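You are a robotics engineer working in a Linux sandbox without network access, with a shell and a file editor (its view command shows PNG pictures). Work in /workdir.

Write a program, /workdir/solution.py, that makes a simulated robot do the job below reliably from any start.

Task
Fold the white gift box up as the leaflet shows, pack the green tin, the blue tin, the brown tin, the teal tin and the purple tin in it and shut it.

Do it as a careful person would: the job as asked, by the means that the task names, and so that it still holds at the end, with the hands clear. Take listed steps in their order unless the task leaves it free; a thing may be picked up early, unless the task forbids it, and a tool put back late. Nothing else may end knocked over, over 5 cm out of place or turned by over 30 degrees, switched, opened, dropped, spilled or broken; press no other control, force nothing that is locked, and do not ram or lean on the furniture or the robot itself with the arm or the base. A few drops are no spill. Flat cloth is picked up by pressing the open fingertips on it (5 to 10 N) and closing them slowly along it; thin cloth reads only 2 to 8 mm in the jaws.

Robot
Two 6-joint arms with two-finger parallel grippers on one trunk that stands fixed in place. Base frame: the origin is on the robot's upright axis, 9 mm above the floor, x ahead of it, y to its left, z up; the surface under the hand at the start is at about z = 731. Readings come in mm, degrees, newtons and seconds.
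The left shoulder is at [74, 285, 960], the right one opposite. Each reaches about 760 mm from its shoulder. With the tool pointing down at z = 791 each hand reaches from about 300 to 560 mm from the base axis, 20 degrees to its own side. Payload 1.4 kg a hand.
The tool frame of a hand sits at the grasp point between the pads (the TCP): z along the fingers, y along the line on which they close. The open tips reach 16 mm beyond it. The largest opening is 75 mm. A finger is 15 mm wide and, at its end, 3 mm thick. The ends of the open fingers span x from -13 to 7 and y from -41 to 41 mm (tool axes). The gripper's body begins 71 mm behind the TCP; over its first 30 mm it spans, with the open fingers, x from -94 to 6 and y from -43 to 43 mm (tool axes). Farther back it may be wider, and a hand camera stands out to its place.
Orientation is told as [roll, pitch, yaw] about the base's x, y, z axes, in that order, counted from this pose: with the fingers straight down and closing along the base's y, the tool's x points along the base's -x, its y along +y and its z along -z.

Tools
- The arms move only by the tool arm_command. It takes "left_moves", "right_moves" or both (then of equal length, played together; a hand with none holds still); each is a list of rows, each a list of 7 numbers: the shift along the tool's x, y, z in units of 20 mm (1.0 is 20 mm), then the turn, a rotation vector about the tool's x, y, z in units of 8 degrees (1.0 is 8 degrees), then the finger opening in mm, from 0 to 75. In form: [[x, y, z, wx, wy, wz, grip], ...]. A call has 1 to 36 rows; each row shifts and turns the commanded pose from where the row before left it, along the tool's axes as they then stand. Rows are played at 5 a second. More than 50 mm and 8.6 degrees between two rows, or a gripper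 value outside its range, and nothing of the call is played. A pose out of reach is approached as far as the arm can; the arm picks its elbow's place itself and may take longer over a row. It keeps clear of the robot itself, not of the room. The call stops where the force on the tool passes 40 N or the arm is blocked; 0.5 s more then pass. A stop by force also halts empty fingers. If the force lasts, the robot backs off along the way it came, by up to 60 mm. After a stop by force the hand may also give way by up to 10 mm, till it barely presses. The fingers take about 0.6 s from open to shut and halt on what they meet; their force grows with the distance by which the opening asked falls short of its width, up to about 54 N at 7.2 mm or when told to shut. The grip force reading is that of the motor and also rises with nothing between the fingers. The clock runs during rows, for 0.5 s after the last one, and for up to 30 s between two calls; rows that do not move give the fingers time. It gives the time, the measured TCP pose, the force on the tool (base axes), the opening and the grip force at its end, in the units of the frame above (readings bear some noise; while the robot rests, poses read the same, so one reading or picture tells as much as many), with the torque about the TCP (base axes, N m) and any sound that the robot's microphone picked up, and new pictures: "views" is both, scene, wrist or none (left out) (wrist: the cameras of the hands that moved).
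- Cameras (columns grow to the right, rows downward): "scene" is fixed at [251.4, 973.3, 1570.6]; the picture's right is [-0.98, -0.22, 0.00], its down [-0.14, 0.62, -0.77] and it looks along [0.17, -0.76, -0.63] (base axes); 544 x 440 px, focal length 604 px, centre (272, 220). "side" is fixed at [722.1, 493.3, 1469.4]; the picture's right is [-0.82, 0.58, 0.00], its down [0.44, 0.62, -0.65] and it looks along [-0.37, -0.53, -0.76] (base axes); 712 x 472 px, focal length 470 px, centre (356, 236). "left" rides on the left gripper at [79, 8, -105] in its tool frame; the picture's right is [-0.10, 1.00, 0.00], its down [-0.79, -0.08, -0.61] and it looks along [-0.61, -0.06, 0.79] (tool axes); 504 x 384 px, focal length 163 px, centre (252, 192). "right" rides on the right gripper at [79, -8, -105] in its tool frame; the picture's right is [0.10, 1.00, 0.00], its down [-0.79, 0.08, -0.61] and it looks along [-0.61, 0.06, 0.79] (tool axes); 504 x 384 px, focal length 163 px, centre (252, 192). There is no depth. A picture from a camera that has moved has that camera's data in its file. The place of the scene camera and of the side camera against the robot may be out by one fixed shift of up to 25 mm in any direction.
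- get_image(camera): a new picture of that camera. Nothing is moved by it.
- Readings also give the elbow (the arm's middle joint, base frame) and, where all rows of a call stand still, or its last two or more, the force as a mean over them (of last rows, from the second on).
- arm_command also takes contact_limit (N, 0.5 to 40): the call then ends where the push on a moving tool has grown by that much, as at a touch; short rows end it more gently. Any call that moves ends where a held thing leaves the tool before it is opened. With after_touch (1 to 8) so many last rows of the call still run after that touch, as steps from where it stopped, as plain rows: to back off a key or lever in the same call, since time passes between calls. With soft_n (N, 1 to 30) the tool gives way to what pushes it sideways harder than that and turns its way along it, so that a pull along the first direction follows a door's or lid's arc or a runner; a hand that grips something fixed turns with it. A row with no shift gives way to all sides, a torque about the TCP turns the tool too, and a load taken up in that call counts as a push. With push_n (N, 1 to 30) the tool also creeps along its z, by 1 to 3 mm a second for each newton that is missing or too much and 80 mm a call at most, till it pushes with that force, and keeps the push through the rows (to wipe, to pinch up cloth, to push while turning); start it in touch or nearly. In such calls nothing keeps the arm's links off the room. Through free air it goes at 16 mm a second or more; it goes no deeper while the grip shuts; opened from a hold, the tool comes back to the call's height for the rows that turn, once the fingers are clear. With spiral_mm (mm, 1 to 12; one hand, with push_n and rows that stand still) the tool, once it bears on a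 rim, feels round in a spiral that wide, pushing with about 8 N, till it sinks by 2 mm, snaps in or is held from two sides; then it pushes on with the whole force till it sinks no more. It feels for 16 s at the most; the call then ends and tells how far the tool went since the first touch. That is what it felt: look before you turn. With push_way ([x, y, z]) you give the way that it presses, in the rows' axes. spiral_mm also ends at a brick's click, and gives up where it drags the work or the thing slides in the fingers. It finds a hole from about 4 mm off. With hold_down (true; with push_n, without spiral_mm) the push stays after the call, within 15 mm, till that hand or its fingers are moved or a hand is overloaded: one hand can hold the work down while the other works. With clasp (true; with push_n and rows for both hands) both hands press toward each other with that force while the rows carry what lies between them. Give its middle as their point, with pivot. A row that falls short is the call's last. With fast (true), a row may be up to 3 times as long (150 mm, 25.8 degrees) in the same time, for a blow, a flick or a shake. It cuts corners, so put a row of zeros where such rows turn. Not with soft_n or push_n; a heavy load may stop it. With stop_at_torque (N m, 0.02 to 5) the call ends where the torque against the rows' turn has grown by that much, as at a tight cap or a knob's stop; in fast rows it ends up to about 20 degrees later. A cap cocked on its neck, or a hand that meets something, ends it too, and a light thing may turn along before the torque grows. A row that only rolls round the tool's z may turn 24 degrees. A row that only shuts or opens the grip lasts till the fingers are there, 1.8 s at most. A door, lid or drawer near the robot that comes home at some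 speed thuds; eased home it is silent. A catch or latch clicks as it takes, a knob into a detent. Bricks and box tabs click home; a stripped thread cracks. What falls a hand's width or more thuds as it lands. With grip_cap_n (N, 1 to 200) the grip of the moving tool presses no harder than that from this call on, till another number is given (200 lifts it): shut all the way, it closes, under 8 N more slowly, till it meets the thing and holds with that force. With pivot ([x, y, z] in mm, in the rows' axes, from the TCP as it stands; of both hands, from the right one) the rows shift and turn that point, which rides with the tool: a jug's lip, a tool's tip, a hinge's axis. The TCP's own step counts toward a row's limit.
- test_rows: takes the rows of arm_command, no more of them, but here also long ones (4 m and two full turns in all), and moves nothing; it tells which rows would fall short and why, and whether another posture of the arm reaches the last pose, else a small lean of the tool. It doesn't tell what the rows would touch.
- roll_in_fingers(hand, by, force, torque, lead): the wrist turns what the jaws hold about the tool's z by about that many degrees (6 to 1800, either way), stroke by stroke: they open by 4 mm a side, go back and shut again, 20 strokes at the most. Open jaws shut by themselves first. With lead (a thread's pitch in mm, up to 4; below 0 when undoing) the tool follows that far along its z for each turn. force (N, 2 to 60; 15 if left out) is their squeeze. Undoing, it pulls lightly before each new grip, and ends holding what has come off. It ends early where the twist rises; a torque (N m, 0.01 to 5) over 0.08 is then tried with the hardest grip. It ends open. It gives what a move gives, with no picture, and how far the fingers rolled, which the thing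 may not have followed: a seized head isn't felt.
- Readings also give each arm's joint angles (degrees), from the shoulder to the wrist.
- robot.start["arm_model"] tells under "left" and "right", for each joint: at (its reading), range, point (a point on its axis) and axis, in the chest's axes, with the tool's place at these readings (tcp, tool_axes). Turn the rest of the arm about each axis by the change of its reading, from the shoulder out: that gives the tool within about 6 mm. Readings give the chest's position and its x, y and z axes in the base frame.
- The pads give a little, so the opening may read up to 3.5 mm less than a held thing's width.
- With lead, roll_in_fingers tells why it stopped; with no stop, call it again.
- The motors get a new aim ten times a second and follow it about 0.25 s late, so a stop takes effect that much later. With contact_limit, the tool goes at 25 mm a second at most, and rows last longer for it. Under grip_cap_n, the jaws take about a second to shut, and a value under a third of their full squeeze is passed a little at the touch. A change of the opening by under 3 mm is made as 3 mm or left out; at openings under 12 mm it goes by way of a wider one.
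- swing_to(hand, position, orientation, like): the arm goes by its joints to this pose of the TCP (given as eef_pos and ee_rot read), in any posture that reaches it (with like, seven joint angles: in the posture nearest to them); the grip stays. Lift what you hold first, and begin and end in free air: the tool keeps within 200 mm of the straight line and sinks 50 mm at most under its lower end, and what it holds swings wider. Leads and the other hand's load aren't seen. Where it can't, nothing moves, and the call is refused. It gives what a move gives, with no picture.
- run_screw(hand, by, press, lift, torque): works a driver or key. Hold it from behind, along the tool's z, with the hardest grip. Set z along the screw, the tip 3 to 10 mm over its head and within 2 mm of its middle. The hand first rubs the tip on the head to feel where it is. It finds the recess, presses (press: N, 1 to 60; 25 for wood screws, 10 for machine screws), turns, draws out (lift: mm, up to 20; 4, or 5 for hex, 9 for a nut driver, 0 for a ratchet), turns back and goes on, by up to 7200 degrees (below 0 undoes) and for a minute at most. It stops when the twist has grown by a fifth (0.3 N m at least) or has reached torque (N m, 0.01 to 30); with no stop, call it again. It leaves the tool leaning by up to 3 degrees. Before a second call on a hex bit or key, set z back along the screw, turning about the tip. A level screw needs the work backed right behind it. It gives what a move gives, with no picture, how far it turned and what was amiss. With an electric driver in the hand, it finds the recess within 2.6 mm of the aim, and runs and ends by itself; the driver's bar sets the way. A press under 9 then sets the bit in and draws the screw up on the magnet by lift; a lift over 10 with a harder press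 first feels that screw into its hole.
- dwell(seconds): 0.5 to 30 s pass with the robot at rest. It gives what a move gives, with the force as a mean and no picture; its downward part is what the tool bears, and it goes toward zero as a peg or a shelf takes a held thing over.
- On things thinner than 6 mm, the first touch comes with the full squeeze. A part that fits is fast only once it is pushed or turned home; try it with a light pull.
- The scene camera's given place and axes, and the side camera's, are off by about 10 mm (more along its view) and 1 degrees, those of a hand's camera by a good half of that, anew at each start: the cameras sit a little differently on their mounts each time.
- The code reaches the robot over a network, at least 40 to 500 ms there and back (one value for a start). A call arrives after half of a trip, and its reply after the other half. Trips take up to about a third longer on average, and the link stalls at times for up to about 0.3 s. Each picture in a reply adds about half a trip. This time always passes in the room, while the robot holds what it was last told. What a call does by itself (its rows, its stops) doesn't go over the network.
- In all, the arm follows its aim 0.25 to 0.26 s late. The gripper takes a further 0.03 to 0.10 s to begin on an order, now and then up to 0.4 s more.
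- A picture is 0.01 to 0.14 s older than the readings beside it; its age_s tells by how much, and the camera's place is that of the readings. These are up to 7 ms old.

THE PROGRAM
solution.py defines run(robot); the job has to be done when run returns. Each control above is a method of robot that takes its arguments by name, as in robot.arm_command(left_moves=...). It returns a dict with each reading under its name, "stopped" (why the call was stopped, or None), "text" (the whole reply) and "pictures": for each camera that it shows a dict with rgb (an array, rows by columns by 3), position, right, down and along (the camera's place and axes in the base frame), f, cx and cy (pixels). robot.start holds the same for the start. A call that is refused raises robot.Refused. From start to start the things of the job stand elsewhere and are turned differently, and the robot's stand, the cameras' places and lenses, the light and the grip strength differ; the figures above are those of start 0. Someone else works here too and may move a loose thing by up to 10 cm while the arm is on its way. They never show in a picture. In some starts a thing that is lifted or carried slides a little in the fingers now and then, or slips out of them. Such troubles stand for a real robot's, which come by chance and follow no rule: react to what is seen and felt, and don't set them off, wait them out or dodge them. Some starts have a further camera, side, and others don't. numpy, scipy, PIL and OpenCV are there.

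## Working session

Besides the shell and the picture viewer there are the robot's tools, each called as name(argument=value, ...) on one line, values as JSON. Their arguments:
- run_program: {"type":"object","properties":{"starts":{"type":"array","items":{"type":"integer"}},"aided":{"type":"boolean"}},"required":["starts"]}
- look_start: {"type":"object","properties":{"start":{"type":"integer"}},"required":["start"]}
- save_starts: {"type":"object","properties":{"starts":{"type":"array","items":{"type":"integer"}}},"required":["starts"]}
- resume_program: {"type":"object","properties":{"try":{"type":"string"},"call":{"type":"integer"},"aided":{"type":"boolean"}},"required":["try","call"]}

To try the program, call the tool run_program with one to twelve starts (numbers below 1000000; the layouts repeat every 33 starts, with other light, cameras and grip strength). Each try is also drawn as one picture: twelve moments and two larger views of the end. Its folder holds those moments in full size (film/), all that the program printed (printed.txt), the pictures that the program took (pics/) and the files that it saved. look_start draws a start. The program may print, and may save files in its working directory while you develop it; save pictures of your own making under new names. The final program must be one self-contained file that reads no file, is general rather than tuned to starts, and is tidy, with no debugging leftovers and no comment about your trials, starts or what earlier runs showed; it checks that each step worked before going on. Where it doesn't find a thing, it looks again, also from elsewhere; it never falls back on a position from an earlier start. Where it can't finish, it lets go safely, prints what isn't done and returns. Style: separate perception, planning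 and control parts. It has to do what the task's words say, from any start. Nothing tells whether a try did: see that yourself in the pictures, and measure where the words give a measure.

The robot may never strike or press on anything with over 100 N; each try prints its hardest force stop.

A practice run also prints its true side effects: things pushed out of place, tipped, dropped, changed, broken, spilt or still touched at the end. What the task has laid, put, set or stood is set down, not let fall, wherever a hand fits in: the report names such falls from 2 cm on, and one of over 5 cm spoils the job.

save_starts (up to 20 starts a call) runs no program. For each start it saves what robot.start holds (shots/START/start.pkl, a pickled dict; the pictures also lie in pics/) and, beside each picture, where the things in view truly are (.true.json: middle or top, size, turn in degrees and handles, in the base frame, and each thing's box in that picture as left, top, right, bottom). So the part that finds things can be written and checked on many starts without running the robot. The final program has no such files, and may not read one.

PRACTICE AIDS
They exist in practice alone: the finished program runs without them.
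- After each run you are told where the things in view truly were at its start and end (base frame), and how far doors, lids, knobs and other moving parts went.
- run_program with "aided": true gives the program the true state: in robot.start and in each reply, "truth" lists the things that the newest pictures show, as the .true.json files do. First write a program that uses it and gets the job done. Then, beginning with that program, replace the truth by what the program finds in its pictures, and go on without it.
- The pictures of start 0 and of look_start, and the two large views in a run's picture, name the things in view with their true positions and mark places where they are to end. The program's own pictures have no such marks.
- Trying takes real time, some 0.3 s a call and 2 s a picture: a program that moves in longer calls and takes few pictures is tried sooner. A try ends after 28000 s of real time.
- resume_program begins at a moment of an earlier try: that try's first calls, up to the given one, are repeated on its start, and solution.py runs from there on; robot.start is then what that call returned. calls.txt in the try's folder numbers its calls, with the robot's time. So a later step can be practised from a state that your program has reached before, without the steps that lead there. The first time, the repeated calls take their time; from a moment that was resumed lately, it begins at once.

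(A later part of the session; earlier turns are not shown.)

```bash
cd /workdir && ls && wc -l src/*.py && cat mk.sh && cat exp/harness.py && free -m && nproc
```

```text
__pycache__
bm
bm.py
bm_build.py
bm_comp.py
bm_ev.py
bm_ev2.py
bm_live.py
bmc0.pkl
bmc1.pkl
crop.py
data
dev.py
dr.sh
dry.py
ed.py
exp
last.sh
lg.sh
mk.sh
mont.py
mx.py
ov.py
pics
pl.py
qd.py
runs
shots
show.sh
sm.py
smoke.py
solution.py
src
src_bak_089
start0
t1.py
t_blk.py
t_bp.py
t_col.py
t_dbg.py
t_fb.py
t_feas.py
t_find.py
t_fit.py
t_hook.py
t_map.py
t_plan.py
t_tin.py
t_tinr.py
t_tsc.py
t_way.py
t_z.py
tab.py
top.py
tr.py
tr2.py
ts.py
tv.py
v
vw.py
   118 src/a_geom.py
   159 src/b_arm.py
    66 src/c_box.py
   467 src/d_see.py
   104 src/d_seeb.py
   116 src/d_seec.py
   286 src/e_plan.py
   449 src/e_strokes.py
   256 src/e_tsteps.py
   138 src/f_ctl.py
   328 src/g_job.py
  2487 total
cd /workdir; cat src/*.py exp/harness.py > solution.py; echo "$1" >> solution.py; [ -n "$2" ] && cat exp/$2.py >> solution.py; python3 -m py_compile solution.py


import time,pickle,traceback,copy
RESUME=None;UNTIL=99;AID=False;STEPS=0;CHECKS=999
np.set_printoptions(suppress=True,precision=1,linewidth=200)
TN={'left side':'side-','right side':'side+','left front ear':'front ear-','right front ear':'front ear+','left back ear':'back ear-','right back ear':'back ear+','front wall':'front','wall top':'rim','inner wall':'inner','back wall':'back','lid':'lid','left lid wing':'wing-','right lid wing':'wing+','lid flap':'flap'}
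def f0(v): return '['+' '.join(f'{x:.0f}' for x in v)+']'
def fpr(c):
    e=Rotation.from_matrix(c.marks[-1].swing@c.attitude@np.diag([-1.,1,-1])).as_euler('ZXY',degrees=True)
    return f'{c.hand[0]}{f0(c.marks[0].point[:2])}({e[0]:.0f},{-e[2]:.0f},{e[1]:.0f})'+''.join(f' {k}={v:.0f}' for k,v in c.least.items() if v<1)
class Spy:
    def __init__(s,robot):
        s.r=robot;s.start=robot.start;s.Refused=robot.Refused;s.n=0;s.calls=[];s.ang={};s.tins=[];s.place=None;s.take(robot.start)
    def take(s,r):
        if r.get('truth'): s.tins=[t['centre'] for t in r['truth'] if t['name']=='tin']
        for t in r.get('truth',[]):
            if t['name']=='white gift box': s.place=vec(*t['centre'][:2],t['foot_top_z'][0],t['yaw']);s.tilt=t['tilt']
            elif 'now' in t and t['name'][15:] in TN: s.ang[TN[t['name'][15:]]]=t['now']
    def __getattr__(s,k):
        def f(**kw):
            if k=='test_rows':
                r=s.r.test_rows(**kw);s.n+=1;s.tr=r['text'];'heard' in s.tr and print('   !! test_rows',s.n,s.tr[-80:]);return r
            r=getattr(s.r,k)(**kw);s.n+=1;s.take(r);s.calls.append((s.n,k,kw,{a:b for a,b in r.items() if a!='pictures'}))
            extra=[l for l in r['text'].split('\n') if not l.startswith(('stops so','left_','right_','time_s','chest','left joints allow','right joints allow','taken')) and 'so far' not in l]
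            if extra: print('   !!',s.n,[e.replace('hand out of reach, approached as far as the arm can','OOR')[:110] for e in extra])
            return r
        return f
class Stop(Exception): pass
def pack_view(v): return dict(name=v.name,png=cv2.imencode('.png',v.rgb)[1],pic={k:x for k,x in v.picture.items() if k!='rgb'},joints=v.joints,gaps=v.gaps,**v.dev)
_vi=View.__init__
def _vinit(s,name,picture,*a): _vi(s,name,picture,*a);s.picture=picture
View.__init__=_vinit
def pick_ck(st):
    cks=[pickle.load(open('/workdir/runs/%s/%s.ck'%r,'rb')) for r in (RESUME if isinstance(RESUME,list) else [RESUME])]
    return min(cks,key=lambda c:abs(c['rig']['reply']['time_s']-st['time_s'])/20+sum(np.abs(np.subtract(c['rig']['reply'][k],st[k])).sum() for k in ('left_eef_pos','right_eef_pos')))
CH=36;_send=Rig._send
def _chunked(s,orders):
    for i in range(0,len(orders),CH):
        rest=_send(s,orders[i:i+CH])
        if CH<36:
            h=TRACED[0];E=s.estimator;B=E.box();sp=s.robot
            T=inverse(B)@s.tool(h);ch={k:v for k,v in sp.ang.items() if abs(v-SHOWN.get(k,0))>.6};SHOWN.update(ch)
            print('      ',sp.n,*[apply(T,finger_spot(d,s.gap(h),6)).round(1) for d in (-1,1)],'F'+f0(-s.force(h)@B[:3,:3]),*[f'{k}={v:.0f}' for k,v in ch.items()])
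        if rest: return rest+orders[i+CH:]
    return []
Rig._send=_chunked
BOTH=0;FS='';FINE=0;TRACED=[0];SHOWN={}
class DevJob(Job):
    def __init__(s,robot):
        s.spy=Spy(robot);s.ck=ck=RESUME and pick_ck(robot.start);s.views=[];s.checks=[]
        if ck: s.spy.start=ck['start'];vars(s.spy).update(ck['spy'])
        super().__init__(s.spy);E=s.estimator;view=s.rig.view;s.at=ck['at'] if ck else -1
        def spied(camera):
            v=view(camera);v.dev=dict(n=s.spy.n,ang=dict(s.spy.ang),place=s.spy.place,tins=s.spy.tins,state=E.state.copy(),cov=E.covariance.astype('f4'),loose=dict(s.scene.loose),packed=dict(s.scene.packed),doing=s.doing,k=len(s.views));s.views.append(pack_view(v));return v
        s.rig.view=spied
        if ck:
            E.state,E.covariance=ck['E'];vars(s.rig).update(ck['rig']);s.rig.aim={h:Aim(**a) for h,a in ck['aim'].items()}
            B=s.scene.bench=Bench.__new__(Bench);B.frame=ck['frame'];B.distances=ck['dist'].astype('f4');s.scene.loose,s.scene.packed=ck['tins'];vars(s).update(ck.get('job',{}))
    def save(s,at):
        if at>UNTIL or STEPS and at>=s.at+STEPS: raise Stop
        E=s.estimator;B=s.scene.bench
        pickle.dump(dict(at=at,start=dict(s.spy.start),spy={k:getattr(s.spy,k) for k in ('n','ang','place','tins')},E=(E.state,E.covariance),aim={h:vars(a) for h,a in s.rig.aim.items()},
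            rig={k:v for k,v in vars(s.rig).items() if k not in ('robot','arms','estimator','aim','view')},frame=B.frame,dist=np.minimum(B.distances,255).round().astype('u1'),tins=(s.scene.loose,s.scene.packed),job={k:getattr(s,k) for k in ('locked',) if hasattr(s,k)}),open(f'{at}.ck','wb'))
    def report(s,tag,names=()):
        E=s.estimator;a=E.angles();t=s.spy.ang
        print(f'  {tag} #{s.spy.n} box{f0(E.part("place"))}'+(f' err{f0(E.part("place")-s.spy.place)}' if s.spy.place is not None else ''),*[f'{k}={a[k]:.0f}/{t.get(k,np.nan):.0f}' for k in a if k in names or abs(a[k]-t.get(k,a[k]))>7])
    def tins(s):
        T=np.array(s.spy.tins).reshape(-1,3);print('  tins',*[f'{c[:2]}{f0(p[:2])}'+(f'e{np.linalg.norm((T-p)[:,:2],axis=1).min():.0f}' if len(T) else '') for c,p in s.scene.loose.items()])
    def survey(s):
        if not s.ck: super().survey();s.report('survey');s.tins()
    def fold(s,step):
        if s.deep: return super().fold(step)
        at=s.steps.index(step);at+=at==len(s.steps)-1
        if at>=s.at: s.save(at);print(f'{at} {step.label} #{s.spy.n}');s.deep=1;super().fold(step);s.deep=0
    deep=0
    def pack(s):
        at=len(s.steps)-1
        if at>=s.at: s.save(at);print(f'{at} pack #{s.spy.n}');s.tins();super().pack()
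    def check(s,step,*a):
        r=super().check(step,*a);s.report('check',step.leaves)
        for k,v in s.spy.ang.items():
            if AID and abs(s.estimator.angles()[k]-v)>(4 if k in step.leaves else 12): s.estimator.expect_angle(k,v,3)
        s.checks.append(1)
        if len(s.checks)>=CHECKS: raise Stop
        return r
    def follow(s,c,*a,**k):
        global CH
        n=s.spy.n;FEEL.clear();TRACED[0]=c.hand;CH=FINE if FINE and ('helper' in k or BOTH) and re.search(FS,s.doing) else 36
        try: super().follow(c,*a,**k)
        finally: CH=36;print('   ',fpr(c),f'#{n}',f0(c.goal) if hasattr(c,'goal') else '',*FEEL)
    def move_tin(s,c,plan):
        super().move_tin(c,plan);T=np.array(s.spy.tins).reshape(-1,3);p=dict(zip({**s.scene.loose,**s.scene.packed},s.scene.tins()))[c]
        print('    ',c,'packed'*(c in s.scene.packed),f0(apply(inverse(s.estimator.box()),p)),f'e{np.linalg.norm((T-p)[:,:2],axis=1).min():.0f}' if len(T) else '')
    def make_room(s,step):
        b=s.estimator.box();super().make_room(step)
        if not np.allclose(b,s.estimator.box()): s.report('moved')
_fe=Estimator.feel
def _feel(s,*a):
    m=_fe(s,*a);FEEL.append(f'{m:.1f}');return m
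FEEL=[];Estimator.feel=_feel
_bp=better_place
def better_place(*a):
    r=_bp(*a);print('  goal',f0([*r[0][:2,3],azimuth(r[0][:3,0])]),r[1]);return r
_run=run
def run(robot):
    global Job
    jobs=[];t=time.time();c=time.process_time()
    def Job(r): jobs.append(DevJob(r));return jobs[0]
    try: _run(robot)
    except Stop: pass
    except Exception: print(traceback.format_exc()[-900:])
    j=jobs[0];print(f'END {time.time()-t:.0f}s cpu {time.process_time()-c:.0f}s calls {j.spy.n} views {len(j.views)}',vars(j.spy).get('tr','')[:50])
    pickle.dump(j.spy.calls,open('calls.pkl','wb'));pickle.dump((dict(j.spy.start),j.views),open('views.pkl','wb'));print(' '*3100+'.')
               total        used        free      shared  buff/cache   available
Mem:            3984         352        3332          13         542        3632
Swap:              0           0           0
2
```

```bash
cd /workdir && cat src/g_job.py
```

```text
class Job:
    """Makes the strokes one after another and checks what each has done."""

    ATTEMPTS, ZEALS = 4, (1, 1.15, 1, 0.85, 1.3, 1.1, 1)
    LOOKOUTS = (None, 0), ("right", -200), ("left", 0), ("right", 0), ("right", -340), ("left", 190)

    def __init__(self, robot):
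        self.rig, self.cameras = Rig(robot), list(robot.start["pictures"])
        self.eyes = [vec(*picture["position"]) for name, picture in robot.start["pictures"].items() if name not in HANDS]
        self.estimator = self.rig.estimator
        self.scene, self.steps = Scene(self.estimator), folding_steps()
        self.engaged, self.tried, self.setbacks, self.doing = [], [], {}, "looking for the box"

    def run(self):
        self.survey()
        for step in self.steps[:-1]:
            self.fold(step)
        self.pack()
        self.check(self.steps[-1])
        self.fold(self.steps[-1])

    # Looking

    def planner(self):
        return Planner(self.scene)

    def views(self):
        return [self.rig.view(camera) for camera in self.cameras]

    def glance(self, hand):
        """A picture from a hand's camera. If the box doesn't fit it, all cameras look for the box."""
        view = self.rig.view(hand)
        if self.scene.follow_box(view) < POOR_FIT:
            if not self.scene.find_box([self.rig.view(camera) for camera in self.cameras if camera != hand] + [view]):
                raise Trouble("the box isn't where it should be")
        return view

    def look(self, without=(), missing=()):
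        """Find the box, but for what hangs on some creases, and the tins with all cameras: from where
        the hands wait and, while the box or one of the missing tins isn't seen, from other places."""
        found = []
        for hand, along in self.LOOKOUTS:
            if hand:
                self.attempt(partial(self.rest, other_hand(hand)),
                             partial(self.look_over, hand, apply(self.estimator.box(), (-40, along, 0))))
            views = self.views()
            if self.scene.find_box(views, without):
                found = views
                self.scene.follow_tins(views)
                if all(colour in {**self.scene.loose, **self.scene.packed} for colour in missing):
                    break
        if not found:
            raise Trouble("the box is nowhere to be seen")
        return found

    def survey(self):
        for facing in (0, 35, -35):
            if facing:
                self.rig.play({hand: [Aim(tool_at(apply(self.rig.tool(hand), TIPS), attitude(facing, 15), TIPS), OPEN)]
                               for hand in HANDS[:1]})
            views = self.views()
            if self.scene.find_blank(views):
                break
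        else:
            raise Trouble("the box is nowhere to be seen")
        self.scene.survey(views)
        for along in ((190, -200), (40, -340)):
            for hand, offset in zip(HANDS, along):
                self.look_over(hand, apply(self.estimator.box(), offset * EY))
            self.scene.survey([self.rig.view(hand) for hand in HANDS])
        self.rest(*HANDS)
        self.scene.survey(self.views())

    def look_over(self, hand, point):
        """Bring a hand's camera to where it sees across the bench past a point."""
        across, planner = self.scene.bench.frame[:3, 0], self.planner()
        spots = [point + (x, y, height) for height, x, y in product((210, 290), (-30, 30, -90), (0, -70, 70, -140))]
        self.go_to(planner.best(lookouts(planner, point + 190 * across, spots), [hand], self.others()))

    def check(self, step):
        """Read off the pictures which angles a step has left."""
        self.scene.read_angles(self.look(step.scans[0][0]), step.scans)

    # Moving

    def others(self):
        planner = self.planner()
        return {other_hand(hand): planner.spheres(hand, self.rig.commanded[hand], self.rig.tool(hand)) for hand in HANDS}

    def go_to(self, choice):
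        hand, aim = choice.hand, choice.hover.aim(choice.attitude).placed(self.estimator.box())
        now = self.rig.aim[hand]
        if steps_between(now.tool, aim.tool, 20, 6) > 1:
            way = self.planner().way(hand, now.tool, aim.tool, max(aim.gap, now.gap), self.others()[hand])
            self.rig.play({hand: [Aim(tool, aim.gap) for tool in way[2::3]] + [aim]})

    def rest(self, *hands):
        for hand in hands:
            self.go_to(resting_place(self.planner(), hand, self.eyes, self.others()))

    def make_way(self, choice):
        """Have the other hand wait clear of a stroke."""
        planner, idle = self.planner(), other_hand(choice.hand)
        taken = np.vstack([self.others()[idle], *planner.spheres(choice.hand, planner.commands(choice.hand, choice.tools), choice.tools)])
        self.go_to(resting_place(planner, idle, self.eyes, {idle: taken}))

    def approach(self, choice):
        """Go to where a stroke begins and make sure that the box is still where it was planned for."""
        before = self.estimator.box()
        self.go_to(choice)
        view = self.glance(choice.hand)
        if steps_between(before, self.estimator.box(), 25, 8) > 1:
            raise Trouble("the box has moved")
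        return view

    def follow(self, choice, helper=None, partner=None, holding=False):
        """Lead a hand through its marks. A helper braces against its push; a partner moves along with it."""
        rig, paths = self.rig, {}
        movers, braced = [choice] + [partner] * bool(partner), helper and rig.aim[helper.hand]
        self.engaged += movers
        self.tried = [(mover.hand, mover.tools[0]) for mover in movers]
        for marks in zip(*[[mover.hover] + mover.marks for mover in movers]):
            for mover, mark in zip(movers, marks):
                paths.setdefault(mover.hand, []).append(mark.aim(mover.attitude).placed(self.estimator.box()))
            mark, aim = marks[0], paths[choice.hand][-1]
            if helper:
                box, force = self.estimator.box(), mark.support * braced.force - (1 - mark.support / 2) * aim.force * (1, 1, 0)
                paths.setdefault(helper.hand, []).append(
                    Aim(box @ mark.carry @ inverse(box) @ braced.tool, braced.gap, force, shut=braced.shut))
            if mark.then:
                rig.play(paths, holding)
                paths = {}
            if mark.then == "settle":
                rig.settle(choice.hand)
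            elif mark.then == "feel":
                for mover, mark in zip(movers, marks):
                    self.feel(mover, mark)
            elif mark.then == "arrived":
                print("     miss", rig.miss(choice.hand) @ self.estimator.box()[:3, :3])  # DEV
                if rig.miss(choice.hand) @ unit(aim.force) > 12:
                    raise Trouble("something is in the way")
            elif mark.then == "borne":
                print("     miss", rig.miss(choice.hand) @ self.estimator.box()[:3, :3])  # DEV
                if np.abs(rig.miss(choice.hand) @ self.estimator.box()[:3, 1:3]).max() > 6:
                    raise Trouble("the fingertips don't rest where they should")
            elif mark.then == "alone":
                self.let_go(helper)
                helper = None
            elif mark.then == "gripped":
                if rig.gap(choice.hand) < aim.opening() + 0.8:
                    raise Trouble("there is nothing between the fingers")
            elif mark.then:
                rig.wait(mark.then)
        if paths:
            rig.play(paths)

    def feel(self, choice, mark):
        """Correct the height by fingertips that bear on the bench, going lower if they don't yet."""
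        for _ in range(2):
            if self.estimator.feel(choice.hand, self.rig.joints(choice.hand), mark.spot, mark.point[2]) > -3:
                return
            self.rig.play({choice.hand: [mark.aim(choice.attitude).placed(self.estimator.box())]})

    def unload(self, hand):
        """Take the load off a hand where it is."""
        aim = self.rig.aim[hand]
        if aim.force.any():
            idle = Aim(self.rig.tool(hand), aim.gap, shut=aim.shut)
            self.rig.play({hand: [aim.toward(idle, share) for share in (0.4, 0.8, 1)]})

    def let_go(self, choice):
        """Free a hand from what it touches. A tin in its fingers is set down first."""
        hand, rig, box = choice.hand, self.rig, self.estimator.box()
        self.engaged = [other for other in self.engaged if other is not choice]
        self.unload(hand)
        aim, tool = rig.aim[hand], rig.tool(hand)
        gripping = rig.gap(hand) > aim.opening() + 0.8
        if gripping and hasattr(choice, "goal"):
            tool[2, 3] = box[2, 3] + TIN_HEIGHT - 2
        gap = min(OPEN, rig.gap(hand) + 16) if gripping or 0 < aim.gap < 15 else aim.gap
        away = box[:3, :3] @ choice.away if choice.away else -70 * tool[:3, 2]
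        rig.play({hand: [Aim(tool, aim.gap, shut=aim.shut, stride=8), Aim(tool, gap, stride=8), Aim(pose(None, away) @ tool, gap, stride=15)]})

    def clear_hands(self, *first):
        """Free both hands and bring them to rest. A hand that is hindered tries again once the other has gone."""
        engaged = self.engaged[::-1]
        hands = dict.fromkeys([*first, *(choice.hand for choice in engaged), *HANDS])
        moves = ([partial(self.unload, choice.hand) for choice in engaged] + [partial(self.let_go, choice) for choice in engaged]
                 + [partial(self.rest, hand) for hand in hands])
        for _ in range(2):
            moves = [move for move in moves if not self.attempt(move)]

    def attempt(self, *actions):
        """Whether these actions go through, one after another."""
        try:
            for action in actions:
                action()
        except Trouble as trouble:
            print(f"{self.doing}: {trouble}")
            return False
        return True

    def perform(self, choice, **how):
        self.follow(choice, **how)
        self.engaged = [other for other in self.engaged if other is how.get("helper")]

    # Folding

    def fold(self, step):
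        """Try a step till it holds, each time in another way and with another push."""
        for zeal in (*self.ZEALS, None):
            for earlier in () if self.done(step) else step.needs:
                self.fold(earlier)
            if self.done(step):
                return
            self.doing, self.scene.setbacks = step.label, self.setbacks.setdefault(step, [])
            if zeal is None:
                raise Trouble("the fold doesn't hold")
            self.attempt(partial(self.make_room, step), partial(self.make_strokes, step, zeal))
            self.estimator.expect_shift(4, 2)
            self.clear_hands()
            self.check(step)
            if not self.done(step):
                self.setbacks[step] += self.tried
                step.strokes, step.otherwise = step.otherwise, step.strokes

    def done(self, step):
        return step.done(self.estimator.angles(), self.rig.clicks)

    def make_strokes(self, step, zeal):
        choice, helper, _ = plan_step(self.planner(), step)
        if hasattr(choice, "y"):
            choice.marks = choice.script(helper.y - choice.y)
        choice.marks = [mark.but(force=mark.force * (zeal, zeal, 1)) for mark in choice.marks]
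        self.make_way(helper or choice)
        if helper:
            self.approach(helper)
            self.follow(helper)
            self.expect(helper.bends, 6)
        self.approach(choice)
        self.perform(choice, helper=helper)
        self.expect(step.leaves, 6)
        step.silent_turns -= 1
        self.unload(other_hand(choice.hand))
        self.rest(choice.hand)

    def expect(self, angles, spread):
        for name, angle in angles.items():
            self.estimator.expect_angle(name, angle, spread)

    def has_room(self, steps):
        """Whether the first of these steps can be made here, and with it those that work on the same part."""
        together = {raise_front: 3, bend_rim: 2, loosen_lid: 2}.get(steps[0].strokes, 1)
        angles = accumulate([step.leaves for step in steps], lambda bent, more: {**bent, **more}, initial=self.estimator.angles())
        return all(step_cost(Planner(self.scene, angles=bent), step) < FAIR for step, bent in zip(steps[:together], angles))

    def make_room(self, step):
        """Where a step is hard to make, move the box, and first the tins that are in its way."""
        alike = [later for later in self.steps[self.steps.index(step):] if later.suits == step.suits]
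        if self.has_room(alike):
            return
        goal, colours, swept = better_place(self.scene, alike)
        for colour in colours:
            self.move_tin(colour, lambda: tin_parking(self.scene, colour, swept, self.scene.loose[colour]))
        for moves in range(4):
            near = steps_between(self.estimator.box(), goal, 9, 3)
            if near == 1 or moves and near < 4 and self.has_room(alike):
                return
            choice, partner, _ = box_move(self.planner(), goal)
            self.make_way(choice)
            for mover in filter(None, (choice, partner)):
                self.approach(mover)
            self.perform(choice, partner=partner)
            self.estimator.expect_shift(10, 4, goal)
            self.clear_hands(choice.hand)
            self.look()

    # Packing

    def move_tin(self, colour, plan):
        """Make a planned stroke on a tin once the hand's camera has seen it where the plan has it,
        and see where the stroke has left it."""
        scene = self.scene
        for _ in range(self.ATTEMPTS):
            choice, expected = plan(), scene.loose[colour]
            self.make_way(choice)
            if not scene.sight_tin([self.approach(choice)], colour, expected + square_grid(5, 130)):
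                break
            if colour in scene.packed:
                return
            if np.linalg.norm(scene.loose[colour] - expected) < 15:
                choice.marks = choice.script(apply(inverse(self.estimator.box()), scene.loose[colour]))
                self.perform(choice, holding=True)
                goal = apply(self.estimator.box(), choice.goal)
                scene.note_tin(colour, goal)
                if scene.sight_tin([self.glance(choice.hand)], colour, goal + square_grid(5, 130)):
                    return
                break
        raise Trouble(f"the {colour} tin isn't where it should be")

    def pack(self):
        scene, failures = self.scene, dict.fromkeys(TIN_HUES, 0)
        for _ in range(len(TIN_HUES) * self.ATTEMPTS):
            if len(scene.packed) == len(TIN_HUES):
                return self.clear_hands()
            front = apply(self.estimator.box(), (-40, -150, 0))
            colour = min((name for name in TIN_HUES if name not in scene.packed),
                         key=lambda name: 150 * failures[name] + np.linalg.norm(scene.loose.get(name, front) - front))
            self.doing, scene.setbacks = f"packing the {colour} tin", self.setbacks.setdefault(colour, [])
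            if colour not in scene.loose or not self.attempt(partial(self.move_tin, colour, partial(tin_packing, scene, colour))):
                failures[colour] += 1
                scene.setbacks += self.tried
                self.clear_hands()
                scene.note_tin(colour, None)
                self.look(missing=[colour])
        raise Trouble("it can't be got into the box")


def run(robot):
    job = Job(robot)
    try:
        job.run()
    except (Trouble, robot.Refused) as trouble:
        print(f"Not done from {job.doing} on: {trouble}")
        with suppress(robot.Refused):
            job.clear_hands()
```

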